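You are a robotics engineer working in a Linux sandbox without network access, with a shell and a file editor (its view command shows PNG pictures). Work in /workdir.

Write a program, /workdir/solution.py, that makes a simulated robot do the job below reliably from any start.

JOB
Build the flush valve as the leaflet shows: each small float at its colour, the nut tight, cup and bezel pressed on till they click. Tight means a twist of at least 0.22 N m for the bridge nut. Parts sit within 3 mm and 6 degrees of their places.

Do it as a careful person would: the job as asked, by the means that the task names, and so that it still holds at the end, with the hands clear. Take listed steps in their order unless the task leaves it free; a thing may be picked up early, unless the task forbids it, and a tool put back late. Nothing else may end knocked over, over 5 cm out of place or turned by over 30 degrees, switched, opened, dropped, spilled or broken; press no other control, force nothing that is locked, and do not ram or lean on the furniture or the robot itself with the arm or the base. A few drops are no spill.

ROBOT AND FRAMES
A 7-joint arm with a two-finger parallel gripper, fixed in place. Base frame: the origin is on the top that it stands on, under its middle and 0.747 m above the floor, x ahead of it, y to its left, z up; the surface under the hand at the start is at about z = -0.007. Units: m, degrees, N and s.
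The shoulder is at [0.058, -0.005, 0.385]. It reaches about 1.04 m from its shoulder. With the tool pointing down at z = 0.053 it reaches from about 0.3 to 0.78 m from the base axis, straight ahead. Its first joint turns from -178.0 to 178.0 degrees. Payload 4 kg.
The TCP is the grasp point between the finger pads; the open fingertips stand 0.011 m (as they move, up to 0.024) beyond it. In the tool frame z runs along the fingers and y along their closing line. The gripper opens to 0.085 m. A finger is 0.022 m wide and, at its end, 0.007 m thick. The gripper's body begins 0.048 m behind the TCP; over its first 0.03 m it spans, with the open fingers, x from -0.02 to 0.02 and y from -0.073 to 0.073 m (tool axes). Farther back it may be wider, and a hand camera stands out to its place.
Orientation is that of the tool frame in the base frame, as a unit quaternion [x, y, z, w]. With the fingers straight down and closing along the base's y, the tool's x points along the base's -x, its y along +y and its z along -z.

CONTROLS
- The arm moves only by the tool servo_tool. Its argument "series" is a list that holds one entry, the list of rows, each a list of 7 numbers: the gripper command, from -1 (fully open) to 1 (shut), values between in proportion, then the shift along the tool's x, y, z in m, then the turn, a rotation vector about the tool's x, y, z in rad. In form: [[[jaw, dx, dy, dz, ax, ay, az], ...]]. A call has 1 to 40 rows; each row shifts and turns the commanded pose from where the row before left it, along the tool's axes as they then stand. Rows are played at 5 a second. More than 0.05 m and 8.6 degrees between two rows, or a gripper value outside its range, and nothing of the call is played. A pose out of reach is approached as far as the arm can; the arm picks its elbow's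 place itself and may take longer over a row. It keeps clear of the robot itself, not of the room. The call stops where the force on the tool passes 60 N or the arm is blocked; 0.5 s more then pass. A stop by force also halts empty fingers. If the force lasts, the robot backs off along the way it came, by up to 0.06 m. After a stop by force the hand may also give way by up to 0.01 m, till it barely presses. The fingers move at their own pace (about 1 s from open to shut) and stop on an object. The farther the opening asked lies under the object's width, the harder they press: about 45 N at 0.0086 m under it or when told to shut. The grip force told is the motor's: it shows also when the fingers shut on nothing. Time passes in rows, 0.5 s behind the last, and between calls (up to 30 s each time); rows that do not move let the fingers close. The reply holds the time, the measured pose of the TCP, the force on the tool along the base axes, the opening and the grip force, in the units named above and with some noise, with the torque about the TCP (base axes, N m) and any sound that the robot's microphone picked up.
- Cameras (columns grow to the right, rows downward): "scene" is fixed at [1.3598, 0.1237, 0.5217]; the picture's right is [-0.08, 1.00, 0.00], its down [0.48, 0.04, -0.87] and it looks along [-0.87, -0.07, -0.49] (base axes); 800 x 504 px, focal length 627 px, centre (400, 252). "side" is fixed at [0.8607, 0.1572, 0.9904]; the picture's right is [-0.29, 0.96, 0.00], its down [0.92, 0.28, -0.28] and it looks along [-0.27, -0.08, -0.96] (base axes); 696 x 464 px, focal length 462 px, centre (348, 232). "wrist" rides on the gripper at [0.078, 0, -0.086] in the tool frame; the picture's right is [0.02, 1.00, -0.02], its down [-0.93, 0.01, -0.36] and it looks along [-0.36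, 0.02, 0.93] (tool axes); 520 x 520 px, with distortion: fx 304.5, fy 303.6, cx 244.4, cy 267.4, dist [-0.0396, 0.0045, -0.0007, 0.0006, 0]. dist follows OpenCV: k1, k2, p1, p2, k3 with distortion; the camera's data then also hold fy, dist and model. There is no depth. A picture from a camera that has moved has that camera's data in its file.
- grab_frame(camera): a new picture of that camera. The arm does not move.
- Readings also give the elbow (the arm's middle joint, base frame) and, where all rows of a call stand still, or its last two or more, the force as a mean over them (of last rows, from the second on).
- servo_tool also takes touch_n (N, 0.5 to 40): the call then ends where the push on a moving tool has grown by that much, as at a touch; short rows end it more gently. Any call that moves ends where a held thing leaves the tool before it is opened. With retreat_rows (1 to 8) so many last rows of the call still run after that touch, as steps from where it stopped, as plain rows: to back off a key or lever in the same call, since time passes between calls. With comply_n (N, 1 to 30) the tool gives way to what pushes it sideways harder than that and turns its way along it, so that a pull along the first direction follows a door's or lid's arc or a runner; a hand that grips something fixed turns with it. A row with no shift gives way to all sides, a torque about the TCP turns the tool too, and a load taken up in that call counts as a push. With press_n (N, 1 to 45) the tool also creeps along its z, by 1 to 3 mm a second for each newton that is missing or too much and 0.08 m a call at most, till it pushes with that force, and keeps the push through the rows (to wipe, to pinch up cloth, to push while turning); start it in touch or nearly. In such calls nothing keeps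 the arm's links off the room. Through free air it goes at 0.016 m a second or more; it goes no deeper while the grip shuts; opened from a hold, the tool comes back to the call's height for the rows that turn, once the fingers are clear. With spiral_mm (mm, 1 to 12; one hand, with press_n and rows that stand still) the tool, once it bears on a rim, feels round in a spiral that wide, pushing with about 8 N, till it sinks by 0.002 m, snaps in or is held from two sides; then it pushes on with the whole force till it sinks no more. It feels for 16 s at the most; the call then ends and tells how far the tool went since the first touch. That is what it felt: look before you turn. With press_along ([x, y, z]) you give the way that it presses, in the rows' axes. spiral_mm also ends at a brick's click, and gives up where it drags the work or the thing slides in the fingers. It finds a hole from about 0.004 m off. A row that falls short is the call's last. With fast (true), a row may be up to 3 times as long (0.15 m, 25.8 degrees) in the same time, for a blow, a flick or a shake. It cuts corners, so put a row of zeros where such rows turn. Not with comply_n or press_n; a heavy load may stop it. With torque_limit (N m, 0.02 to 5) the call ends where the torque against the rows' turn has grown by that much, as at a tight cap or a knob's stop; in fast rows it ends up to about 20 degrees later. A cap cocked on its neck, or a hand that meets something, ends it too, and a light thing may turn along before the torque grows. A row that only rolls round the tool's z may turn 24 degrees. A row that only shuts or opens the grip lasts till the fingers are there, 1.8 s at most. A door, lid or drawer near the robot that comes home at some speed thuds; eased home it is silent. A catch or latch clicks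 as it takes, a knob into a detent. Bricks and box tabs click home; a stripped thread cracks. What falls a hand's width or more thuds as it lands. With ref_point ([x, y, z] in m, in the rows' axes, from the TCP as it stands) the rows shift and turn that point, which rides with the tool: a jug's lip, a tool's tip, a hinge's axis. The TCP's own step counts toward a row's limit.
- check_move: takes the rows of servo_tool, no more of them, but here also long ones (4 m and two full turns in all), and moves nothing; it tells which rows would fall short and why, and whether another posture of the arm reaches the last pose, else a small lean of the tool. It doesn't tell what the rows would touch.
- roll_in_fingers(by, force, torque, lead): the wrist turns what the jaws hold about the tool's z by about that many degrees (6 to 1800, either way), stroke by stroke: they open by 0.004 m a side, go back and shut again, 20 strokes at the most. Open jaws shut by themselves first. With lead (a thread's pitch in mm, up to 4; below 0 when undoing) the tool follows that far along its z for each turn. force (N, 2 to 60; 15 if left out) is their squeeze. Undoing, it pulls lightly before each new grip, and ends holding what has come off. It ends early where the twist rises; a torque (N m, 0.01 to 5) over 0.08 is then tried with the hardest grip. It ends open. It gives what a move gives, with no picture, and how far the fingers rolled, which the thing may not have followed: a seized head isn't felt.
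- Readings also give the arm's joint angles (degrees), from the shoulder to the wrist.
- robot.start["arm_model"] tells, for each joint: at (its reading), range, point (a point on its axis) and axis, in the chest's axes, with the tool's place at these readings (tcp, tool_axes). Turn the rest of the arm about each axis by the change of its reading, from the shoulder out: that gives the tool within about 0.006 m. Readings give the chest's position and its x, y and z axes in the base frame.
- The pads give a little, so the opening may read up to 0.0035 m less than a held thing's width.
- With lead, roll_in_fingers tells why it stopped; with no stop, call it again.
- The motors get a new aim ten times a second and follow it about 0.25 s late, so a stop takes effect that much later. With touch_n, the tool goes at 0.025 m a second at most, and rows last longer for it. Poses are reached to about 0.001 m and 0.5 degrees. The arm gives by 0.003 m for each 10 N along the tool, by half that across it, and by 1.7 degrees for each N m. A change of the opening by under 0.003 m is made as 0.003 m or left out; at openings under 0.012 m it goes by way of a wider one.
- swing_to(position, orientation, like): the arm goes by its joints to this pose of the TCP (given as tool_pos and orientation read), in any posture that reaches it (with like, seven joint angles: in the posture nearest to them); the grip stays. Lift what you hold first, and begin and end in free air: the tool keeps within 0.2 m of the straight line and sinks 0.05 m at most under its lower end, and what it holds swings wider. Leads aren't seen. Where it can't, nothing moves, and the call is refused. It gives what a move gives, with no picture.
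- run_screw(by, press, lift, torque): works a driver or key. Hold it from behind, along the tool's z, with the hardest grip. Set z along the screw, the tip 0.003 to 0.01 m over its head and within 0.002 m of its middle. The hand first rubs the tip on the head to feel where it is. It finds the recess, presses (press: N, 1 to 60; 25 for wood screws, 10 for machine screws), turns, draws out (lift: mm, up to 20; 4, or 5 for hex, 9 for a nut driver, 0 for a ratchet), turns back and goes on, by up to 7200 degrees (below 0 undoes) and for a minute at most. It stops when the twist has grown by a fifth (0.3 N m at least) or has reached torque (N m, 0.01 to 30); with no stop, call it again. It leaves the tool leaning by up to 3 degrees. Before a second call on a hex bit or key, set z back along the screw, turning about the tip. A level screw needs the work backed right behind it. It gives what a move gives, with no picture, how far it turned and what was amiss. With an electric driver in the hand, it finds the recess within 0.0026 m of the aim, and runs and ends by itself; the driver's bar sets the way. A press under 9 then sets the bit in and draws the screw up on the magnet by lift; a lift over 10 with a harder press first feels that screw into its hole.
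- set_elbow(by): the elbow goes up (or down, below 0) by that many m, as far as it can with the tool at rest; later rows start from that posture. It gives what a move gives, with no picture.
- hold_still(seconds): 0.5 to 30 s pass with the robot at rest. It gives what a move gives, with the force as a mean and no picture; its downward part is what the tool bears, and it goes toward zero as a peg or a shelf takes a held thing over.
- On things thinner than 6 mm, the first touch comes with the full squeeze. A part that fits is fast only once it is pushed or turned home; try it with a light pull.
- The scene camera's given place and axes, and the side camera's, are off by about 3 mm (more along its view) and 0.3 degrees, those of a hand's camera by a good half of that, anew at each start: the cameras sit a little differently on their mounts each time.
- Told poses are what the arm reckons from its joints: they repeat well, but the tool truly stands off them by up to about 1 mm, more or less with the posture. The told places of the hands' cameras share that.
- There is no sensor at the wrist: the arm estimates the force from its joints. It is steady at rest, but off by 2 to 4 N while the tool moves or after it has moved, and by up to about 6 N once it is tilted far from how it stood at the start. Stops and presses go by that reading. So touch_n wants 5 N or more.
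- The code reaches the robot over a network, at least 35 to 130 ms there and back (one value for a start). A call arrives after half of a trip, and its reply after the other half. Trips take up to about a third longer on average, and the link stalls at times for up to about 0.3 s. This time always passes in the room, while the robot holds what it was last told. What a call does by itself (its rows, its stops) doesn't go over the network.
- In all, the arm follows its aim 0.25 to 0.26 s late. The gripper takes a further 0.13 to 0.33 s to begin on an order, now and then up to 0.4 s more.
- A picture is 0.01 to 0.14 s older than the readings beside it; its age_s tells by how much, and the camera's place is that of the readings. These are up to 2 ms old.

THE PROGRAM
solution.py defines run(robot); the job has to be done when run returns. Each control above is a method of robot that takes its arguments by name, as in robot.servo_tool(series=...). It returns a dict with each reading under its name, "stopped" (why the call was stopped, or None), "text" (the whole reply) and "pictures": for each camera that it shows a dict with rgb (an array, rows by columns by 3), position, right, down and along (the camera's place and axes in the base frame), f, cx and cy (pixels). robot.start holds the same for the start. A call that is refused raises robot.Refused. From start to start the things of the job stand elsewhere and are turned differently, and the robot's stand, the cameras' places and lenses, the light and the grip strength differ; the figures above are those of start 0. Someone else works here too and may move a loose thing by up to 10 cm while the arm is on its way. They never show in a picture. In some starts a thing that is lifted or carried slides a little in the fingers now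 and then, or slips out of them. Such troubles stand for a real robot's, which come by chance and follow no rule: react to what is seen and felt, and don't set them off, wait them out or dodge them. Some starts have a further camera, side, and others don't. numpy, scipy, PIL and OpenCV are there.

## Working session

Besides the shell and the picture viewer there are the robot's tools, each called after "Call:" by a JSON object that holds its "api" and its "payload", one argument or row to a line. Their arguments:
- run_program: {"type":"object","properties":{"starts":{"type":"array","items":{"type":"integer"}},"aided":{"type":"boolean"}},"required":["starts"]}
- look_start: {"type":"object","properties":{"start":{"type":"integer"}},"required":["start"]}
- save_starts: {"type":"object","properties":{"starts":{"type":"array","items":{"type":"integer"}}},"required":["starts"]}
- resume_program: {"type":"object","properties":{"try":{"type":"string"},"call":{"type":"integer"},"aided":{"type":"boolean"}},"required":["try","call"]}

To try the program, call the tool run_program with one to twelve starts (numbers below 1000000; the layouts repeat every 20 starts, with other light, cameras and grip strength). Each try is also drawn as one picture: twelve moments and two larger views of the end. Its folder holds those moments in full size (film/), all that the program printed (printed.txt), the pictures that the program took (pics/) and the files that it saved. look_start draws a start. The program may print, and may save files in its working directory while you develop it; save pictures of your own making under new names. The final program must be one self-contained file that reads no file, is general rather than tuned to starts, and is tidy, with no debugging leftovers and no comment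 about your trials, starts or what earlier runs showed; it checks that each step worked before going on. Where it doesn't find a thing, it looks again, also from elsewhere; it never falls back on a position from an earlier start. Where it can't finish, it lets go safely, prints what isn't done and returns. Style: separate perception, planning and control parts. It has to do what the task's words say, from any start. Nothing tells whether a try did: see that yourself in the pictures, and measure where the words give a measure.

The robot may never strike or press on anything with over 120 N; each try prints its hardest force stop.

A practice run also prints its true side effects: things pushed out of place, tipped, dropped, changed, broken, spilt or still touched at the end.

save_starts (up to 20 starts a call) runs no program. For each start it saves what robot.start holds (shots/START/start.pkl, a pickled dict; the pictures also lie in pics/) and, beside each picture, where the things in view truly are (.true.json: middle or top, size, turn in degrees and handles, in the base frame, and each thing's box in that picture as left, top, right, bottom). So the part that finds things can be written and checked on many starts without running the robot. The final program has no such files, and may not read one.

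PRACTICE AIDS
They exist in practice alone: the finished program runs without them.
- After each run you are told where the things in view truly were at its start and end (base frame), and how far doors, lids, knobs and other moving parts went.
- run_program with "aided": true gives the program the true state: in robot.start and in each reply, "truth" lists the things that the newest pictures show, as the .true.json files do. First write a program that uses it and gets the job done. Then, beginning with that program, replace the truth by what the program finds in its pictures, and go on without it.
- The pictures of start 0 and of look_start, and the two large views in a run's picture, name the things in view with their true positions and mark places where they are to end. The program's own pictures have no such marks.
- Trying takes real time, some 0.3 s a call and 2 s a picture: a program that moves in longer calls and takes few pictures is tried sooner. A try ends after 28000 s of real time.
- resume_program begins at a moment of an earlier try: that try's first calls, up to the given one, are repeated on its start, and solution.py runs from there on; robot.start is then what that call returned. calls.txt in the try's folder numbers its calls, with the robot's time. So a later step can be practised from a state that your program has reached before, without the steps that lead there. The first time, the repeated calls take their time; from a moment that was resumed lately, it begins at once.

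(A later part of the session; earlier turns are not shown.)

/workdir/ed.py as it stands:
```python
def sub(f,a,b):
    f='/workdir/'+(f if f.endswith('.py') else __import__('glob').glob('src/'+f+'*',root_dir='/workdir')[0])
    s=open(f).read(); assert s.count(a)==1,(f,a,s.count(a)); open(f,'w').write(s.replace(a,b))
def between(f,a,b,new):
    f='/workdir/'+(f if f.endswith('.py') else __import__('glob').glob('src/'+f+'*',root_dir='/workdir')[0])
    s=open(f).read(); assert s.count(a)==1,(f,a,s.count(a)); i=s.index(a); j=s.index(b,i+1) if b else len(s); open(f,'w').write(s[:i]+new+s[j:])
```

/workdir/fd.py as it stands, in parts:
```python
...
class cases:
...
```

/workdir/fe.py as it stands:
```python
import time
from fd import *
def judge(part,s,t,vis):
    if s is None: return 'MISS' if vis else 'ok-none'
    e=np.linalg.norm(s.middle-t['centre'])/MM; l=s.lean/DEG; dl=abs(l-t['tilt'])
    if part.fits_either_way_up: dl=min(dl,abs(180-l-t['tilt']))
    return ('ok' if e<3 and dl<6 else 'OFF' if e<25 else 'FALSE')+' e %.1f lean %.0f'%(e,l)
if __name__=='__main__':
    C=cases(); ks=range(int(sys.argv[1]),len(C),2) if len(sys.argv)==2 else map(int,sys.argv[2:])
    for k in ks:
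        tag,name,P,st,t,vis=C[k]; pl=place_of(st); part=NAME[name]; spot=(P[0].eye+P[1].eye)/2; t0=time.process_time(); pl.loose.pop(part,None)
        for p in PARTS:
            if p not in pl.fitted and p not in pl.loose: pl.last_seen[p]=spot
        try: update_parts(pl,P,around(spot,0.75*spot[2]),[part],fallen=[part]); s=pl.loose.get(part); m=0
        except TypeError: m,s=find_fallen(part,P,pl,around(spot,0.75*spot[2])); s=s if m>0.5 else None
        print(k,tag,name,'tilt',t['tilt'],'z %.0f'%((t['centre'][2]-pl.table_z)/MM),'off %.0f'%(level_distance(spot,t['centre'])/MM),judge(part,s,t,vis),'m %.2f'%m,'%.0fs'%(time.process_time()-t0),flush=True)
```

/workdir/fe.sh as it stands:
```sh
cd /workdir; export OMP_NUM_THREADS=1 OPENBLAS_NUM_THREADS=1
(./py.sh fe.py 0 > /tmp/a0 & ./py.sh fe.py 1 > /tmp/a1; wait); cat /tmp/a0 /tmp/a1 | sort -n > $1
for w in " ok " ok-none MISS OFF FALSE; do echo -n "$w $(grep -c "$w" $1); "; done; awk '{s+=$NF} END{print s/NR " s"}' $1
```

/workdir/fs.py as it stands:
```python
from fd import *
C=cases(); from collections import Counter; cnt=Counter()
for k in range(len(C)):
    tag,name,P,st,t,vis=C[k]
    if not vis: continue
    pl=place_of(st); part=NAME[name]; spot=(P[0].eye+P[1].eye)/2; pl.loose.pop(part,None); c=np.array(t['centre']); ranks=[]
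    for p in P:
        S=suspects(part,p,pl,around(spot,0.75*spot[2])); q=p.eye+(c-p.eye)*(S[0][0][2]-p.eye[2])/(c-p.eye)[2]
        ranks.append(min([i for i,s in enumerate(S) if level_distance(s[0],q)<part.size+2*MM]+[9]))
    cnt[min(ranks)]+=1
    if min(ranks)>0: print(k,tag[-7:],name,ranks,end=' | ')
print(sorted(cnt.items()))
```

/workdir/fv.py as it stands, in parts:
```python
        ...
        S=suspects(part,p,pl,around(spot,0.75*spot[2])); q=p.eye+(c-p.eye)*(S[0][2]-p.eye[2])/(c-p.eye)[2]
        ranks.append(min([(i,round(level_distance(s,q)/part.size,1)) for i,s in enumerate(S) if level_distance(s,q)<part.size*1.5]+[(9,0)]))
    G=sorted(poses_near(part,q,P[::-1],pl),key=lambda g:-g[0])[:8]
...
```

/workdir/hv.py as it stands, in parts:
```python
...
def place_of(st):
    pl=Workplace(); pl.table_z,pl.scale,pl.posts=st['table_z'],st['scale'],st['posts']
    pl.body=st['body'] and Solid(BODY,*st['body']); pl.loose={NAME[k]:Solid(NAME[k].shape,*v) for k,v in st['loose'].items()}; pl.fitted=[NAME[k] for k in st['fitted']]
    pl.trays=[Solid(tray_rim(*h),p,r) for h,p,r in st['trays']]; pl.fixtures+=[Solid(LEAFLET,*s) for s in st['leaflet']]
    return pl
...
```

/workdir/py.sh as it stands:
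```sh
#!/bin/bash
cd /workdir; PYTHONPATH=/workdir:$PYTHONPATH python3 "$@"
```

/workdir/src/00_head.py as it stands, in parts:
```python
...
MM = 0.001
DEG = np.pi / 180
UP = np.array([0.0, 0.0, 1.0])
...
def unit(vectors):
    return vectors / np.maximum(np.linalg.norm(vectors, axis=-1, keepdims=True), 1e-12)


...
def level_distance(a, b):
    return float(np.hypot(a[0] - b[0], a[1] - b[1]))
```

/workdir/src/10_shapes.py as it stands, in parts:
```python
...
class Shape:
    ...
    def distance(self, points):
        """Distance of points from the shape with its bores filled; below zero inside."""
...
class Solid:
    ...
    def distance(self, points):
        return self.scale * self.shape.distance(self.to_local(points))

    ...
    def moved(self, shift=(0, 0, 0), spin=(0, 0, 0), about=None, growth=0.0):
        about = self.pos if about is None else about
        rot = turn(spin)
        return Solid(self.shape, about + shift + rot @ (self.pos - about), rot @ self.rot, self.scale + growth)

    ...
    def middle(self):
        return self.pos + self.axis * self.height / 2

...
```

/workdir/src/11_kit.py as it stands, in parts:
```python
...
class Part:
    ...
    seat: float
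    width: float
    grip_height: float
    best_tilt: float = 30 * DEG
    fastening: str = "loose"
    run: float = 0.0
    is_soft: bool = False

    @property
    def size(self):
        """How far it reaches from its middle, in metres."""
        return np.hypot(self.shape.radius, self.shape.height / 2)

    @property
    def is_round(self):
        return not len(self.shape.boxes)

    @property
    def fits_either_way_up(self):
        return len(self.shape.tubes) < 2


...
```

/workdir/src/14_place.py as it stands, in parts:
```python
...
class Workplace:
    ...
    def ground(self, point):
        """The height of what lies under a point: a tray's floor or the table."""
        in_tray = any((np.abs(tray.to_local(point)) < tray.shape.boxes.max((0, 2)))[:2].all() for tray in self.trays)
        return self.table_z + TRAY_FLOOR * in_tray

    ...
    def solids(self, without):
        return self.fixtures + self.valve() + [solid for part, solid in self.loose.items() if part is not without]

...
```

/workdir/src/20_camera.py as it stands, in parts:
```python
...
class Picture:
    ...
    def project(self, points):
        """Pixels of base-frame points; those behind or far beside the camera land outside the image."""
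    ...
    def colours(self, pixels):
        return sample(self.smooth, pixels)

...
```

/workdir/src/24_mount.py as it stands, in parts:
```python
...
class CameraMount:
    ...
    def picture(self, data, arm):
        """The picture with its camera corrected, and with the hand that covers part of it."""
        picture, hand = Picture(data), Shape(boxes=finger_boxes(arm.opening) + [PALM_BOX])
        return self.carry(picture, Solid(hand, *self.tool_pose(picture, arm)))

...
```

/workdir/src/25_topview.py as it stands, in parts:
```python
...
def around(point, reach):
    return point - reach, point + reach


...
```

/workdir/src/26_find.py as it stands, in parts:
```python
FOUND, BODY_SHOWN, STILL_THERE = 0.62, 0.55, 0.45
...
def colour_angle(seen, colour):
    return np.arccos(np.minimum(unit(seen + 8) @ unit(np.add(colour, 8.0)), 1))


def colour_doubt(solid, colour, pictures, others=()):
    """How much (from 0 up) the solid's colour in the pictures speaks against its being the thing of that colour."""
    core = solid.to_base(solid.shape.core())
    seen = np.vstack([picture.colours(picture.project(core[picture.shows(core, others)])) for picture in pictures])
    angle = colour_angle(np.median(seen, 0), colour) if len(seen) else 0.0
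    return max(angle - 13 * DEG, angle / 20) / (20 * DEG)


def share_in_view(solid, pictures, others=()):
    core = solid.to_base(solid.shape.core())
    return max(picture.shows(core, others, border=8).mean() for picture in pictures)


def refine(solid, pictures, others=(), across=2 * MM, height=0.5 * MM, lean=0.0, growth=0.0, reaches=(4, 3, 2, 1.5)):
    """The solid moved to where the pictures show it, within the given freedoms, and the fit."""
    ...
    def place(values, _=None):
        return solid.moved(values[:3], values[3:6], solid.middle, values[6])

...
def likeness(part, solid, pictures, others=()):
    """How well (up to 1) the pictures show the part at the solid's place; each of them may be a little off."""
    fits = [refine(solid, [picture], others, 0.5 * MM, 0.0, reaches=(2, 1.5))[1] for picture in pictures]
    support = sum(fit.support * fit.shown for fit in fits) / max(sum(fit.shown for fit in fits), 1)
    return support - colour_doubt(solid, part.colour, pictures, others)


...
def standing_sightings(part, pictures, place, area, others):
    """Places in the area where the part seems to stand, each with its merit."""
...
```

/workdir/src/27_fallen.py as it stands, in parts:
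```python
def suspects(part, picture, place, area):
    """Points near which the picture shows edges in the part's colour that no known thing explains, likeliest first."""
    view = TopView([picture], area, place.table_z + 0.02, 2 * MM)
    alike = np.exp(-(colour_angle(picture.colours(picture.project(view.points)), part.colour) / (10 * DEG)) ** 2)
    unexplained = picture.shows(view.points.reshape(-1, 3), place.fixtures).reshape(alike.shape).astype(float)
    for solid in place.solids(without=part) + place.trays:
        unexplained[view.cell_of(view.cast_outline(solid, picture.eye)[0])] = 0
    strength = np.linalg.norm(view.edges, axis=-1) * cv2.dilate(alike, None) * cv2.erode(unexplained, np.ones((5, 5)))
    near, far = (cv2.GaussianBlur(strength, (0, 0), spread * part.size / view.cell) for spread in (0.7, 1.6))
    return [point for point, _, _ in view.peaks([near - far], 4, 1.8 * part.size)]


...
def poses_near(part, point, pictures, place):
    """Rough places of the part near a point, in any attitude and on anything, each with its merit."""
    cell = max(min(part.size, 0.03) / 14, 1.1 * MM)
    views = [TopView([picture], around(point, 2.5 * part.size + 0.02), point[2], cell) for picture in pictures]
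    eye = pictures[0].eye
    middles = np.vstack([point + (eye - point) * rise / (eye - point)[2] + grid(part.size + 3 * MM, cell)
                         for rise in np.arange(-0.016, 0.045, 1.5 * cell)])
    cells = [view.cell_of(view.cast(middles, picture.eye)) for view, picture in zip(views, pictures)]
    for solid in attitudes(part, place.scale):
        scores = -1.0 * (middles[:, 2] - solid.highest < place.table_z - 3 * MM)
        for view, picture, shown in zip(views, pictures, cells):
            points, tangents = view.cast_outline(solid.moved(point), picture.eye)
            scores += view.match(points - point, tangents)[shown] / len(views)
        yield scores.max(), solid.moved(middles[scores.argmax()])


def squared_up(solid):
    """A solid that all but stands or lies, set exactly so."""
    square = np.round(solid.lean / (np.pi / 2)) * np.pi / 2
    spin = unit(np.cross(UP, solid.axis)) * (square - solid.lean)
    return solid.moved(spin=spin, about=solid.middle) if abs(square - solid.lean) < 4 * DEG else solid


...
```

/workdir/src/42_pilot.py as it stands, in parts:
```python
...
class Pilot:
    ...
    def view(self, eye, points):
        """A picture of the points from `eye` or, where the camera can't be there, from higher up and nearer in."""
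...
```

View /workdir/v/a.png

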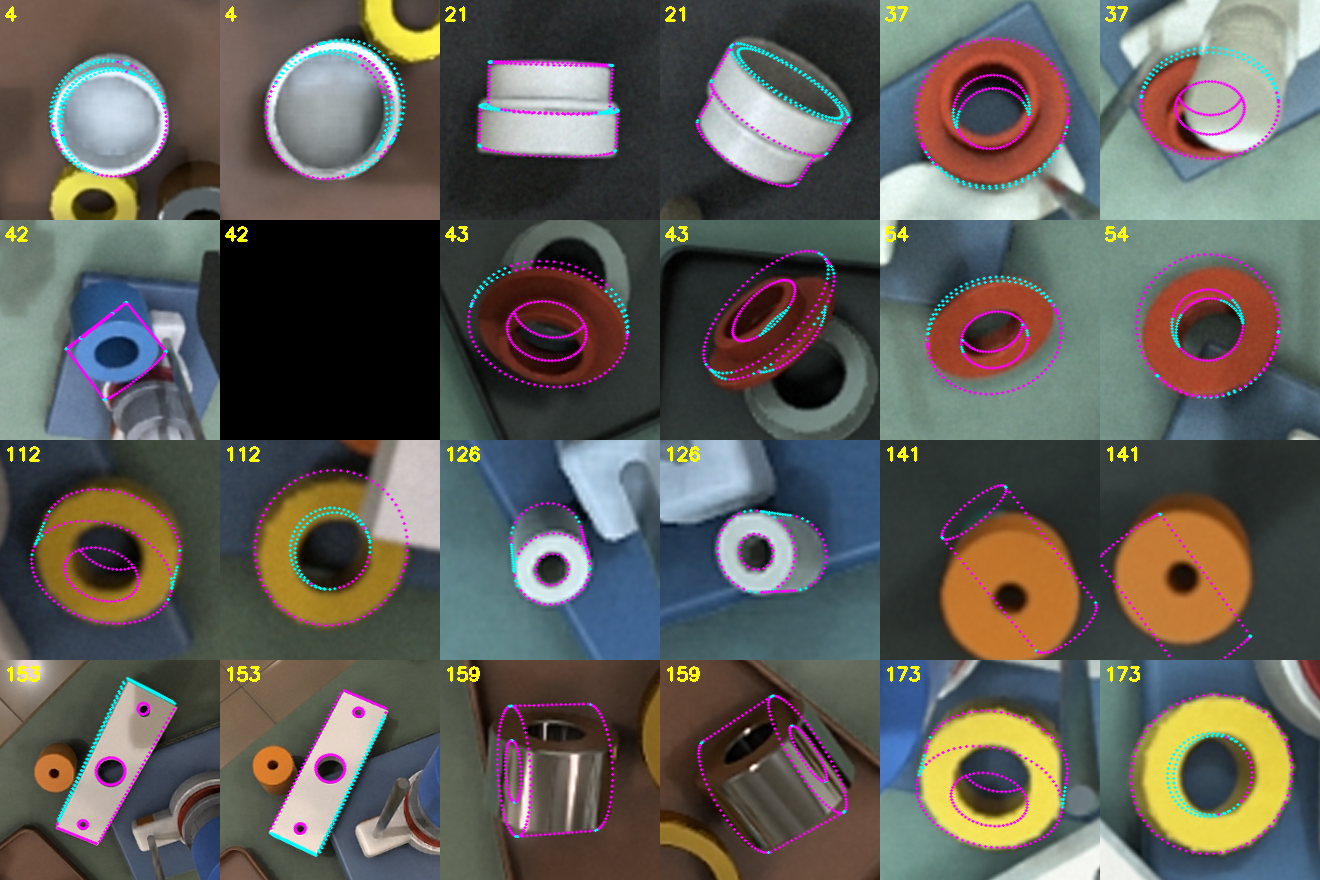

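```bash
cd /workdir && python3 - <<'EOF'
from ed import *
between('27','def squared_up(',None,'''def resting_fits(guess, pictures, place, others):
    """A guess fitted freely and, with a bonus as that is likelier, as standing or lying flat."""
    solid, _ = refine(guess, pictures, others, 3 * MM, 4 * MM, 8 * DEG, reaches=(4, 3, 3, 2, 2, 1.5))
    yield 0.0, solid
    slope = (solid.lean + np.pi / 4) % (np.pi / 2) - np.pi / 4
    if abs(slope) < 15 * DEG:
        solid = solid.moved(spin=slope * unit(np.cross(solid.axis, UP)), about=solid.middle)
        gap = solid.lowest - place.ground(solid.middle)
        solid, height = (solid.moved(-gap * UP), 0.5 * MM) if gap < 4 * MM else (solid, 3 * MM)
        yield 0.06, refine(solid, pictures, others, height=height)[0]


def find_near(part, point, pictures, place):
    """The merit and the place of the part where the pictures show it best near a point."""
    others, found = place.solids(without=part), [(0.0, None)]
    for score, guess in sorted(poses_near(part, point, pictures, place), key=lambda pose: -pose[0])[:3 * len(pictures)]:
        if score > 0.2 and colour_doubt(guess, part.colour, pictures) < 0.4:
            for bonus, solid in resting_fits(guess, pictures, place, others):
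                free = all(other.distance(solid.middle[None])[0] > -2 * MM for other in others)
                if free and share_in_view(solid, pictures, others) > 0.5:
                    found.append((likeness(part, solid, pictures, others) + bonus, solid))
    return max(found, key=lambda each: each[0])


def fallen_sightings(part, pictures, place, area):
    """Different points of the area where the part seems to have come to rest, likeliest first."""
    found = list(standing_sightings(part, pictures, place, area, place.solids(without=part)))
    for points in zip(*(suspects(part, picture, place, area) for picture in pictures)):
        if all(merit < 0.8 for merit, _ in found):
            found += [find_near(part, point, pictures[k:] + pictures[:k], place) for k, point in enumerate(points)]
    points = []
    for merit, solid in sorted(found, key=lambda each: -each[0]):
        if merit > 0.52 and all(level_distance(solid.middle, point) > part.size for point in points):
            points.append(solid.middle)
    return points
''')
sub('27','''    alike = np.exp(-(colour_angle(picture.colours(picture.project(view.points)), part.colour) / (10 * DEG)) ** 2)''',
'''    alike = np.exp(-(colour_angle(picture.colours(picture.project(view.points)), part.colour) / (TOL * DEG)) ** POW)''')
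sub('10','''    @property
    def yaw(self):''','''    @property
    def lowest(self):
        return 2 * self.middle[2] - self.highest

    @property
    def yaw(self):''')
sub('27','middles[:, 2] - solid.highest <','middles[:, 2] + solid.lowest <')
sub('fs.py','level_distance(s[0],q)','level_distance(s,q)'); sub('fs.py','S[0][0][2]','S[0][2]')
sub('fs.py','C=cases();','import dv; dv.TOL,dv.POW=float(sys.argv[1]),int(sys.argv[2]); C=cases();')
sub('fs.py',"if min(ranks)>0: print(k,tag[-7:],name,ranks,end=' | ')","if min(ranks)>3: print(k,name,end=' | ')")
EOF
export OMP_NUM_THREADS=1 OPENBLAS_NUM_THREADS=1; (./py.sh fs.py 10 2 > /tmp/a0 & ./py.sh fs.py 15 4 > /tmp/a1; wait); cat /tmp/a0 /tmp/a1;  (./py.sh fs.py 15 2 > /tmp/a0 & ./py.sh fs.py 19 4 > /tmp/a1; wait); cat /tmp/a0 /tmp/a1
```

```text
125 short float stop | 126 short float stop | 141 centre button | 142 centre button | 196 button cup | [(0, 163), (1, 10), (2, 3), (9, 5)]
94 long float stop | 125 short float stop | 126 short float stop | 141 centre button | 142 centre button | 196 button cup | [(0, 164), (1, 6), (2, 4), (3, 1), (9, 6)]
125 short float stop | 126 short float stop | 141 centre button | 142 centre button | 196 button cup | [(0, 165), (1, 6), (2, 3), (3, 2), (9, 5)]
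94 long float stop | 125 short float stop | 126 short float stop | 141 centre button | 142 centre button | 196 button cup | [(0, 159), (1, 10), (2, 5), (3, 1), (9, 6)]
```

```bash
cd /workdir && python3 - <<'EOF'
from ed import *
sub('27','(TOL * DEG)) ** POW)','(14 * DEG)) ** 2)')
between('fe.py',"if __name__",None,'''if __name__=='__main__':
    C=cases(); ks=range(int(sys.argv[1]),len(C),2) if len(sys.argv)==2 else map(int,sys.argv[2:])
    for k in ks:
        tag,name,P,st,t,vis=C[k]; pl=place_of(st); part=NAME[name]; spot=(P[0].eye+P[1].eye)/2; t0=time.process_time(); pl.loose.pop(part,None)
        if k+1==len(C) or tag[:3] not in ('048','049') or C.C[k+1][1]!=name or int(C.C[k+1][0].split()[1])-int(tag.split()[1])>6: continue
        m,s=0,None; pts=fallen_sightings(part,P,pl,around(spot,0.75*spot[2]))
        for p in pts[:2]:
            m,s=find_near(part,p,C[k+1][2]+P,pl)
            if m>FOUND: break
        print(k,tag,name,'tilt',t['tilt'],'z %.0f'%((t['centre'][2]-pl.table_z)/MM),'n',len(pts),judge(part,s,t,vis),'m %.2f'%m,'%.0fs'%(time.process_time()-t0),flush=True)
''')
EOF
timeout 570 sh fe.sh fe2.txt; grep -v " ok" fe2.txt | cut -d' ' -f1,4-; grep " ok " fe2.txt | awk '$(NF-1)<0.75' | cut -d' ' -f1,4-
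```

```text
 ok  57; ok-none 0; MISS 1; OFF 2; FALSE 3; 9.53968 s
93 long float stop tilt 103 z 16 n 1 OFF e 1.8 lean 90 m 0.93 10s
125 short float stop tilt 0 z 24 n 2 FALSE e 225.4 lean 90 m 0.54 13s
127 long float stop tilt 107 z 14 n 1 OFF e 3.1 lean 90 m 0.95 7s
141 centre button tilt 0 z 21 n 1 FALSE e 192.2 lean 90 m 0.30 9s
142 centre button tilt 0 z 21 n 1 FALSE e 185.5 lean 56 m 0.24 11s
196 button cup tilt 0 z 19 n 0 MISS m 0.00 18s
114 ring button tilt 41 z 24 n 3 ok e 1.0 lean 44 m 0.66 14s
176 ring button tilt 22 z 25 n 3 ok e 0.6 lean 21 m 0.70 15s
```

```bash
cd /workdir && wc -l src/* && cat b.sh && cat src/44_scout.py
```

```text
    57 src/00_head.py
   170 src/10_shapes.py
    96 src/11_kit.py
    36 src/12_hand.py
    65 src/14_place.py
    75 src/20_camera.py
    95 src/22_fit.py
    56 src/24_mount.py
    73 src/25_topview.py
   238 src/26_find.py
    75 src/27_fallen.py
    55 src/28_hold.py
    99 src/30_kinematics.py
   148 src/32_space.py
    17 src/34_views.py
   296 src/36_grasps.py
    75 src/40_arm.py
   146 src/42_pilot.py
   154 src/44_scout.py
   260 src/46_fitter.py
  2286 total
#!/bin/bash
cd /workdir; cat src/*.py "$@" > solution.py; python3 -m pyflakes solution.py 2>/dev/null; python3 -c "exec(open('solution.py').read())"; wc -l solution.py


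class Scout:
    """Looks for the things of the job and keeps the workplace up to date."""

    def __init__(self, pilot):
        self.pilot, self.place = pilot, pilot.place

    def unfitted(self):
        held = self.pilot.hold and self.pilot.hold.part
        return [part for part in PARTS if part not in self.place.fitted and part is not held]

    def survey(self):
        """Finds the body, the leaflet, the trays and the parts."""
        pilot, place = self.pilot, self.place
        pilot.rise_to(pilot.CLEAR_HEIGHT)
        side = 1 if pilot.arm.pos[1] > 0 else -1
        pictures = [self.overview(side * angle) for angle in (36 * DEG, 0, -36 * DEG)]
        body = find_body(pictures, place, REACH_AREA)
        for angle in (-side * 70 * DEG, side * 70 * DEG):
            if body is None or abs(angle - bearing(body.pos)) < 58 * DEG:
                pictures.append(self.overview(angle))
        for chosen in (pictures, *([picture] for picture in reversed(pictures))):
            body = body or find_body(chosen, place, REACH_AREA)
        if body is None:
            raise StepFailed("the valve body is nowhere to be seen")
        place.measure_by(body)
        self.study_leaflet(pictures)
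        self.study_body(pictures)
        for tray, score in find_trays(TopView(pictures, REACH_AREA, place.table_z + TRAY_RIM, 6 * MM), half_turn(4), 5):
            taken = any(level_distance(tray.pos, other.pos) < 0.2 for other in place.trays)
            if score > 0.45 and not taken and len(place.loose) < len(PARTS):
                self.study_tray(tray)

    def overview(self, angle):
        outward = np.array([np.cos(angle), np.sin(angle), 0])
        return self.pilot.view(0.48 * outward + 0.57 * UP, 0.58 * outward)

    def study_leaflet(self, overviews):
        """Finds where the leaflet stands, for the arm to keep clear of it."""
        place, scene = self.place, [Picture(self.pilot.arm.frame("scene"))]
        leaflet = find_leaflet(overviews + scene, place.table_z)
        if leaflet is None:
            leaflet = find_leaflet([self.overview(angle * DEG) for angle in (54, 18, -18, -54)] + scene, place.table_z)
        if leaflet is not None:
            place.fixtures.append(leaflet)

    def study_body(self, overviews):
        """Measures the body from both of its long sides and reads its colour marks."""
        place = self.place
        outline = np.array([(x, y, z) for x in (-0.08, 0.08) for y, z in ((-0.06, 0), (0.06, 0), (0, 0.17))])
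        for along, aside, height in ((0, 0.12, 0.33), (0, 0.13, 0.32), (0.04, 0.15, 0.3), (-0.04, 0.16, 0.3)):
            pictures, before = [], place.body
            for side in (1, -1):
                eye = place.body.to_base((along, side * aside, height))
                pictures.append(self.pilot.view(eye, place.body.to_base(outline)))
                self.follow_body(pictures[-1])
            if level_distance(before.pos, place.body.pos) > 8 * MM:
                continue
            body, fit = refine(place.body, pictures, across=3 * MM, height=3 * MM, growth=0.02, reaches=WIDE_REACHES)
            redder = max((read_marks(body, picture) for picture in pictures), key=abs)
            if fit.support > BODY_SHOWN and abs(redder) > 0.1:
                body, spin = gauge_body(body, overviews + pictures)
                self.pilot.mount.turn_view(spin)
                place.measure_by(body)
                place.posts.update(orange=np.sign(redder) * ROD_OFFSET, green=-np.sign(redder) * ROD_OFFSET)
                return
        raise StepFailed("the colour marks on the valve body can't be made out")

    def follow_body(self, picture):
        """Returns whether the picture shows the body where it was; if not, looks from above where it is now."""
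        place, before = self.place, self.place.body
        body, fit = measure_body(place, [picture])
        if fit.support > BODY_SHOWN and level_distance(body.pos, before.pos) < 3 * MM:
            return True
        for offset in ((0, 0, 0.42), (-0.1, 0.1, 0.45), (-0.1, -0.1, 0.55)):
            body = find_body([self.pilot.view(before.pos + offset, before.pos)], place, around(before.pos, 0.3))
            if body is not None:
                place.move_body(body)
                return False
        raise StepFailed("the valve body is no longer to be seen")

    def expect_body(self, picture):
        """Passes on a picture that has to show the body where it was."""
        if not self.follow_body(picture):
            raise StepFailed("the valve is no longer where it was")
        return picture

    def inspect(self, part, pictures):
        """The part as it sits on its post. If the pictures leave a doubt, two more are taken."""
        place = self.place
        if not pictures or not self.follow_body(pictures[-1]):
            pictures = self.view_post(part)
        solid, fit = find_on_post(part, pictures, place)
        if fit.support < STILL_THERE or not is_seated(solid, place.seat(part), part.run):
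            pictures = pictures + self.view_post(part)
            solid, fit = find_on_post(part, pictures, place)
        seen = fit.support - colour_doubt(solid, part.colour, pictures) > 0.35
        if seen and solid.pos[2] < place.seat(part, part.entry - 3).pos[2]:
            return solid
        place.fitted.remove(part)
        place.last_seen[part] = solid.middle
        if seen:
            place.loose[part] = solid
        raise StepFailed("it is not on its post")

    def study_buttons(self):
        """Measures the centre button's place in the cup, whose rim shows round the buttons only from straight above."""
        place, top = self.place, self.place.seat(CENTRE_BUTTON).top
        pictures = [self.expect_body(self.pilot.view(top + 0.16 * UP, top))]
        place.off_centre.clear()
        shift = measure_fitted(CENTRE_BUTTON, pictures, place) - measure_fitted(CUP, pictures, place)
        place.off_centre[CENTRE_BUTTON] = place.body.to_local(place.body.pos + shift)

    def view_post(self, part):
        seat = self.place.seat(part)
        over = seat.top * FLAT + UP * (self.place.valve_top() + 0.15)
        return [self.pilot.view(over + side * 0.09 * seat.rot[:, 1], seat.top) for side in (1, -1)]

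    def view_twice(self, spot, apart, height=0.29):
        """Two pictures of the table round a spot."""
        patch = spot * FLAT + grid(0.15, 0.1)
        return [self.pilot.view(spot * FLAT + side * apart / 2 + height * UP, patch) for side in (1, -1)]

    def study_tray(self, guess):
        place, area = self.place, around(guess.pos, 0.23)
        pictures = self.view_twice(guess.pos, 0.12 * guess.rot[:, 1])
        yaws = guess.yaw + np.arange(-4, 4.5) * DEG
        (tray, score), = find_trays(TopView(pictures, area, place.table_z + TRAY_RIM, 2 * MM), yaws, 1)
        known = len(place.loose)
        place.trays.append(tray)
        update_parts(place, pictures, area, PARTS)
        if score < 0.55 or len(place.loose) <= known:
            place.trays.pop()

    def look_round(self, spot, reach):
        """A picture from where the hand is, in which the parts round a spot are checked."""
        picture = self.pilot.look()
        update_parts(self.place, [picture], around(spot, reach), self.unfitted())
        return picture

    def search(self, part):
        """Returns whether a missing part is found: where it was, on the trays or round the valve."""
        place = self.place
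        start = place.last_seen.get(part, place.body.pos)
        trays = [tray.pos for tray in place.trays]
        spots = sorted([start, place.body.pos] + trays, key=lambda spot: level_distance(spot, start))
        for height, spot in product((0.29, 0.45), spots + [(tray + place.body.pos) / 2 for tray in trays]):
            with suppress(NoWay):
                pictures = self.view_twice(spot, 0.1 * unit(np.cross(UP, spot)), height)
                update_parts(place, pictures, around(spot, 0.75 * height), self.unfitted(), fallen=[part])
            if part in place.loose:
                return True
        return False
```

```bash
cd /workdir && cat src/46_fitter.py
```

```text
class Fitter:
    """Takes the parts and fits them to the valve."""

    ATTEMPTS = 10
    # Where a part is tried next (mm off its aim) each time that it meets an edge instead of going on.
    PROBES = [(0, 0, 0)] * 2 + [(radius * np.cos(angle), radius * np.sin(angle), 0)
                                for radius in (0.8, 1.5) for angle in np.array([0, 180, 60, 240, 120, 300]) * DEG]

    def __init__(self, pilot, scout):
        self.pilot, self.scout, self.arm, self.place, self.space = pilot, scout, pilot.arm, pilot.place, pilot.space
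        self.taken_from, self.failed_grasps = None, []

    def fit(self, part):
        """Fits one part. After a mishap it goes on from whatever state that left the part in."""
        self.failed_grasps, self.arm.clicked = [], False
        for attempt in range(1, self.ATTEMPTS + 1):
            try:
                solid = self.scout.inspect(part, []) if part in self.place.fitted else self.bring(part)
                if not is_seated(solid, self.place.seat(part), part.run):
                    self.push_down(part, solid)
                if part.fastening != "loose":
                    self.fasten(part)
                return
            except StepFailed as failure:
                if attempt == self.ATTEMPTS:
                    raise
                print(f"{part.name}: {failure}; trying again")

    def bring(self, part):
        """Takes the part to its post, and returns it as it sits there."""
        if self.pilot.hold is None:
            if part not in self.place.loose and not self.scout.search(part):
                self.place.fitted.append(part)
                return self.scout.inspect(part, [])
            if part is BEZEL:
                self.scout.study_buttons()
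            self.pick(part)
        self.put(part)
        return self.withdraw(part)

    def pick(self, part):
        pilot, place, arm = self.pilot, self.place, self.arm
        reach = self.go_over(part)
        arm.grip(jaw_opening(part, reach.grasp, reach.gap))
        solid, pictures = place.loose[part], []
        low = reach.path[-1] + UP * (solid.highest + 0.03 - reach.path[-1][2])
        for spot, distance in ((None, 0.14), (low, 0.09)):
            if spot is not None:
                pilot.move(spot)
            pictures.append(self.scout.look_round(solid.middle, distance))
            if part not in place.loose or level_distance(place.loose[part].middle, solid.middle) > 5 * MM:
                raise StepFailed("it is no longer where it was")
            if not pick_is_clear(self.space, part, reach):
                raise StepFailed("something is in the way of the fingers")
        solid, _ = refine(place.loose[part], pictures, place.valve())
        pos, rot = nearest_tool_pose(part, reach.grasp, solid, reach.rot)
        (pilot.settle if reach.gap < PICK_GAP else pilot.move)(pos * FLAT + low * UP, rot)
        self.failed_grasps.append(rot)
        if not pilot.feel(pos, 4 * MM, 9):
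            pilot.rise_to(low[2])
            raise StepFailed("the fingers met something")
        self.close_on(part, reach.grasp.carried_by(pos, rot), reach.grasp)
        self.failed_grasps.pop()
        if not place.is_on_valve(solid):
            self.taken_from = solid.middle
        pilot.rise_to(max(pos[2] + HOVER, place.valve_top() + 0.05 if place.is_on_valve(solid) else 0), 0.015)
        pilot.look()

    def go_over(self, part):
        """Takes the hand over a loose part. One that there is no way to is forgotten, to be looked for afresh."""
        with suppress(NoWay):
            return self.pilot.travel(plan_picks(self.space, part, self.failed_grasps))
        with suppress(NoWay):
            self.drag_clear(part)
            return self.pilot.travel(plan_picks(self.space, part, self.failed_grasps))
        try:
            return self.pilot.travel(plan_rescues(self.space, part, self.failed_grasps))
        except NoWay:
            self.place.last_seen[part] = self.place.loose.pop(part).middle
            raise

    def drag_clear(self, part):
        pilot, solid = self.pilot, self.place.loose[part]
        above, hooked, end = pilot.travel(plan_drags(self.space, part)).path
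        self.arm.grip(0)
        if pilot.feel(hooked, 5 * MM) and pilot.feel(end, 2 * MM):
            self.place.loose[part] = solid.moved(end - hooked)
        pilot.rise_to(above[2])

    def close_on(self, part, solid, grasp):
        pilot, arm, width = self.pilot, self.arm, jaw_opening(part, grasp)
        arm.grip(width - (3 if part.is_soft else 9) * MM)
        picture = pilot.look()
        solid = find_in_grip(part, solid, picture)
        if not -5.5 * MM < arm.opening - width < 3 * MM or solid is None:
            arm.grip(jaw_opening(part, grasp, PICK_GAP))
            pilot.rise_to(arm.pos[2] + HOVER)
            raise StepFailed("the fingers did not close on it")
        pilot.hold = Hold(part, solid, picture)
        del self.place.loose[part]

    def put(self, part):
        pilot, place, arm = self.pilot, self.place, self.arm
        try:
            reach, pictures = pilot.travel(plan_placings(self.space, part, pilot.hold.solid)), []
        except NoWay:
            self.set_down()
            raise StepFailed("it has to be taken another way") from None
        for spot in reach.path[:2]:
            pilot.move(spot)
            pictures.append(self.scout.expect_body(pilot.look()))
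            pilot.hold.trim(pictures[-1])
        with suppress(PartLost):
            if not self.insert(part, pictures, reach.grasp.carried_by(reach.path[-1], reach.rot).pos[2]):
                pilot.rise_to(reach.path[0][2])
                self.set_down()
                raise StepFailed("it would not go on")
        pilot.hold = None
        place.fitted.append(part)
        arm.grip(jaw_opening(part, reach.grasp, RELEASE_GAP))

    def withdraw(self, part):
        """Takes the empty hand up off the valve, and returns the part as it sits there."""
        pilot, pictures = self.pilot, []
        pilot.rise_to(self.place.valve_top() + 0.05, 0.015)
        self.arm.grip(FULL_OPENING)
        for spot in sighting_spots(self.arm.aim_pos, self.arm.aim_rot):
            pilot.move(spot)
            pictures.append(pilot.look())
        return self.scout.inspect(part, pictures)

    def aim(self, part, pictures):
        """The part's seat, by the pictures of the valve and of the part that is to guide it."""
        place = self.place
        body, _ = measure_body(place, pictures)
        place.move_body(body)
        seat = place.with_body(body).seat(part)
        return seat.moved(measure_fitted(GUIDES[part], pictures, place.with_body(body))) if part in GUIDES else seat

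    def insert(self, part, pictures, lowest):
        """Lowers the held part along its post until its underside is at `lowest`. Returns whether it went on."""
        pilot, place, arm = self.pilot, self.place, self.arm
        edge = entry = place.seat(part, part.entry).pos[2]
        bears = lowest < place.seat(part, part.seat + part.run + 0.5).pos[2]

        def tool_at(seat, z, offset=0):
            return nearest_tool_pose(part, pilot.hold.solid, seat.moved(offset + UP * (z - seat.pos[2])), arm.aim_rot)

        pos, rot = tool_at(self.aim(part, pictures), edge + 5 * MM)
        pilot.move(pos * FLAT + arm.aim_pos * UP, rot)
        if not pilot.feel(pos, 4 * MM):
            return False
        axis = pilot.hold.solid.axis
        for count, probe in enumerate(self.PROBES):
            seat = self.aim(part, pictures + [pilot.look()])
            if pilot.hold.solid.axis @ axis < np.cos(10 * DEG):
                break
            on_post = edge < entry - 3 * MM
            pilot.settle(*tool_at(seat, edge + 1.5 * MM, np.array(probe) * MM), sway=0 if on_post else 4 * MM)
            foot = arm.aim_pos - UP * pilot.hold.solid.carried_by(arm.aim_pos, arm.aim_rot).pos[2]
            home = foot + UP * (lowest - 3 * MM * bears)
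            if pilot.feel(foot + UP * (edge - 3 * MM), 0.8 * MM, 6):
                pilot.feel(home, 3 * MM)
            if part in CLOSE_FITS and pilot.held().pos[2] > entry - 4 * MM and pilot.wiggle():
                pilot.feel(home, MM)
            edge = pilot.held().pos[2]
            slides_home = part.fastening == "loose" and edge < entry - 12 * MM and count > 3
            if edge < lowest + 3 * MM or slides_home:
                return True
            pilot.rise_to(arm.pos[2] + 3 * MM)
        return False

    def approach(self, opening, reaches):
        """Brings the empty hand over the valve, and returns the place that it is to go down to."""
        reach = self.pilot.travel(reaches)
        self.scout.expect_body(self.pilot.look())
        self.arm.grip(opening)
        return reach.path[-1]

    def push_down(self, part, solid):
        """Frees a part that has caught on its post, so that it slides home."""
        pos = self.approach(*plan_pushes(self.space, part, solid))
        self.pilot.feel(pos - 15 * MM * UP, 2 * MM, 12)
        if not is_seated(self.withdraw(part), self.place.seat(part), part.run):
            raise StepFailed("it is stuck on its post")

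    def fasten(self, part):
        """Screws or presses a part home."""
        pos = self.approach(*plan_fastenings(self.space, part))
        try:
            (self.tighten if part.fastening == "screwed" else self.press)(pos)
        finally:
            solid = self.withdraw(part)
        if not is_seated(solid, self.place.seat(part), 0):
            raise StepFailed("it is still above its seat")

    def tighten(self, pos):
        """Takes the fingers down round the nut, runs it down its thread and tightens it.

        The valve stands loose, so only short turns are made with a twist that might take it along.
        """
        if not self.pilot.feel(pos, 3 * MM):
            raise StepFailed("the fingers met something")
        for degrees, torque in ((720, 0.7 * TIGHT_TORQUE), (12, 1.25 * TIGHT_TORQUE)):
            if not any(self.twist(degrees, torque) for _ in range(3)):
                raise StepFailed("it did not get tight")
        self.twist(6, 1.7 * TIGHT_TORQUE)

    def twist(self, degrees, torque):
        """Turns the nut on. Returns whether the twist reached the torque."""
        stop = self.arm.call("roll_in_fingers", by=degrees, force=20, torque=torque, lead=NUT_PITCH)["stopped"]
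        if stop and "twist" not in stop:
            raise StepFailed(f"the turning was stopped ({stop})")
        return "torque asked for" in (stop or "")

    def press(self, pos):
        """Presses on the part's rim with both fingertips, harder and harder, until it clicks."""
        arm = self.arm
        self.pilot.feel(pos - 6 * MM * UP, 2 * MM)
        for force in (15, 25, 35, 45):
            arm.play([[0] * 6] * 10, press_n=force)
            if arm.clicked:
                return
        for _ in range(4):
            if not arm.clicked and arm.force[2] < 52:
                arm.play([[0, 0, 0.7 * MM, 0, 0, 0], [0] * 6])
        if not arm.clicked:
            raise StepFailed("it did not click")

    def set_down(self):
        """Stands the held part on a free spot."""
        pilot, part, grasp = self.pilot, self.pilot.hold.part, self.pilot.hold.solid
        reach = pilot.travel(plan_set_downs(self.space, part, grasp, self.taken_from))
        pilot.move(reach.path[-2])
        pilot.feel(reach.path[-1] - 3 * MM * UP, 2 * MM)
        self.place.last_seen[part], pilot.hold = pilot.held().middle, None
        self.arm.grip(jaw_opening(part, grasp, PICK_GAP))
        pilot.rise_to(reach.path[0][2], 0.015)


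def run(robot):
    pilot = Pilot(robot)
    scout = Scout(pilot)
    fitter = Fitter(pilot, scout)
    to_do = list(PARTS)
    try:
        scout.survey()
        while to_do:
            fitter.fit(to_do[0])
            to_do.pop(0)
        print("The flush valve is built.")
    except (StepFailed, robot.Refused) as failure:
        print(f"Stopped: {failure}. Not done: {', '.join(part.name for part in to_do)}.")
    with suppress(StepFailed, robot.Refused):
        if pilot.hold:
            fitter.set_down()
    with suppress(StepFailed, robot.Refused):
        pilot.go_clear()
```

```bash
cd /workdir && cat src/27_fallen.py src/14_place.py
```

```text
def suspects(part, picture, place, area):
    """Points near which the picture shows edges in the part's colour that no known thing explains, likeliest first."""
    view = TopView([picture], area, place.table_z + 0.02, 2 * MM)
    alike = np.exp(-(colour_angle(picture.colours(picture.project(view.points)), part.colour) / (14 * DEG)) ** 2)
    unexplained = picture.shows(view.points.reshape(-1, 3), place.fixtures).reshape(alike.shape).astype(float)
    for solid in place.solids(without=part) + place.trays:
        unexplained[view.cell_of(view.cast_outline(solid, picture.eye)[0])] = 0
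    strength = np.linalg.norm(view.edges, axis=-1) * cv2.dilate(alike, None) * cv2.erode(unexplained, np.ones((5, 5)))
    near, far = (cv2.GaussianBlur(strength, (0, 0), spread * part.size / view.cell) for spread in (0.7, 1.6))
    return [point for point, _, _ in view.peaks([near - far], 4, 1.8 * part.size)]


def attitudes(part, scale):
    """The part, with its middle at the origin, turned in all the ways that it may have come to rest."""
    upright = Solid(part.shape, -UP * scale * part.shape.height / 2, scale=scale)
    if not part.is_round:
        return [upright.moved(spin=UP * yaw).moved(spin=spin, about=np.zeros(3))
                for yaw, spin in product(half_turn(7.5), grid(30 * DEG, 15 * DEG))]
    ends = [upright] + [upright.upside_down()] * (not part.fits_either_way_up)
    return [end.moved(spin=spin, about=np.zeros(3)) for end, spin in product(ends, grid(97 * DEG, 15 * DEG))]


def poses_near(part, point, pictures, place):
    """Rough places of the part near a point, in any attitude and on anything, each with its merit."""
    cell = max(min(part.size, 0.03) / 14, 1.1 * MM)
    views = [TopView([picture], around(point, 2.5 * part.size + 0.02), point[2], cell) for picture in pictures]
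    eye = pictures[0].eye
    middles = np.vstack([point + (eye - point) * rise / (eye - point)[2] + grid(part.size + 3 * MM, cell)
                         for rise in np.arange(-0.016, 0.045, 1.5 * cell)])
    cells = [view.cell_of(view.cast(middles, picture.eye)) for view, picture in zip(views, pictures)]
    for solid in attitudes(part, place.scale):
        scores = -1.0 * (middles[:, 2] + solid.lowest < place.table_z - 3 * MM)
        for view, picture, shown in zip(views, pictures, cells):
            points, tangents = view.cast_outline(solid.moved(point), picture.eye)
            scores += view.match(points - point, tangents)[shown] / len(views)
        yield scores.max(), solid.moved(middles[scores.argmax()])


def resting_fits(guess, pictures, place, others):
    """A guess fitted freely and, with a bonus as that is likelier, as standing or lying flat."""
    solid, _ = refine(guess, pictures, others, 3 * MM, 4 * MM, 8 * DEG, reaches=(4, 3, 3, 2, 2, 1.5))
    yield 0.0, solid
    slope = (solid.lean + np.pi / 4) % (np.pi / 2) - np.pi / 4
    if abs(slope) < 15 * DEG:
        solid = solid.moved(spin=slope * unit(np.cross(solid.axis, UP)), about=solid.middle)
        gap = solid.lowest - place.ground(solid.middle)
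        solid, height = (solid.moved(-gap * UP), 0.5 * MM) if gap < 4 * MM else (solid, 3 * MM)
        yield 0.06, refine(solid, pictures, others, height=height)[0]


def find_near(part, point, pictures, place):
    """The merit and the place of the part where the pictures show it best near a point."""
    others, found = place.solids(without=part), [(0.0, None)]
    for score, guess in sorted(poses_near(part, point, pictures, place), key=lambda pose: -pose[0])[:3 * len(pictures)]:
        if score > 0.2 and colour_doubt(guess, part.colour, pictures) < 0.4:
            for bonus, solid in resting_fits(guess, pictures, place, others):
                free = all(other.distance(solid.middle[None])[0] > -2 * MM for other in others)
                if free and share_in_view(solid, pictures, others) > 0.5:
                    found.append((likeness(part, solid, pictures, others) + bonus, solid))
    return max(found, key=lambda each: each[0])


def fallen_sightings(part, pictures, place, area):
    """Different points of the area where the part seems to have come to rest, likeliest first."""
    found = list(standing_sightings(part, pictures, place, area, place.solids(without=part)))
    for points in zip(*(suspects(part, picture, place, area) for picture in pictures)):
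        if all(merit < 0.8 for merit, _ in found):
            found += [find_near(part, point, pictures[k:] + pictures[:k], place) for k, point in enumerate(points)]
    points = []
    for merit, solid in sorted(found, key=lambda each: -each[0]):
        if merit > 0.52 and all(level_distance(solid.middle, point) > part.size for point in points):
            points.append(solid.middle)
    return points


@dataclass
class Obstacle:
    solid: Solid
    margin: float


class Workplace:
    """What is known of the things on the table."""

    def __init__(self):
        self.table_z, self.scale = -7 * MM, 1.0
        self.body, self.posts = None, {"tube": 0}
        self.loose, self.last_seen, self.fitted, self.off_centre = {}, {}, [], {}
        self.trays, self.fixtures = [], [Solid(ROBOT_STAND, np.zeros(3))]

    def measure_by(self, body):
        """Takes the kit's size and the table's height from the valve's body."""
        self.body, self.scale, self.table_z = body, body.scale, body.pos[2]

    def move_body(self, body):
        self.body = replace(body, pos=body.pos * FLAT + self.table_z * UP)

    def with_body(self, body):
        place = copy.copy(self)
        place.body = body
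        return place

    def ground(self, point):
        """The height of what lies under a point: a tray's floor or the table."""
        in_tray = any((np.abs(tray.to_local(point)) < tray.shape.boxes.max((0, 2)))[:2].all() for tray in self.trays)
        return self.table_z + TRAY_FLOOR * in_tray

    def seat(self, part, height=None):
        """The part on its post, at its seat or at another height."""
        spot = np.array([self.posts[part.post], 0, part.seat if height is None else height]) * MM
        return Solid(part.shape, self.body.to_base(spot + self.off_centre.get(part, 0)), self.body.rot, self.scale)

    def is_on_valve(self, solid):
        return self.body.distance(solid.middle[None])[0] < 0.02 and solid.middle[2] > self.table_z + 0.03

    def valve(self):
        return ([self.body] if self.body else []) + [self.seat(part) for part in self.fitted]

    def valve_top(self):
        return max(solid.top[2] for solid in self.valve())

    def valve_range(self):
        """The room in which the valve stands even if someone has pushed it aside."""
        if self.body is None:
            return []
        top = self.valve_top() - self.body.pos[2]
        return [Obstacle(Solid(turned((0, 170, 0, ROD_TOP * self.scale), (0, 130, 0, top / MM)), self.body.pos), 0.0)]

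    def forget(self, part):
        self.last_seen[part] = self.loose.pop(part).middle

    def solids(self, without):
        return self.fixtures + self.valve() + [solid for part, solid in self.loose.items() if part is not without]

    def obstacles(self, without=None, valve_margin=8 * MM, fixture_margin=0.02):
        loose = [solid for part, solid in self.loose.items() if part is not without]
        groups = (self.fixtures, fixture_margin), (self.trays, 0.5 * MM), (self.valve(), valve_margin), (loose, 3 * MM)
        return [Obstacle(solid, margin) for solids, margin in groups for solid in solids]
```

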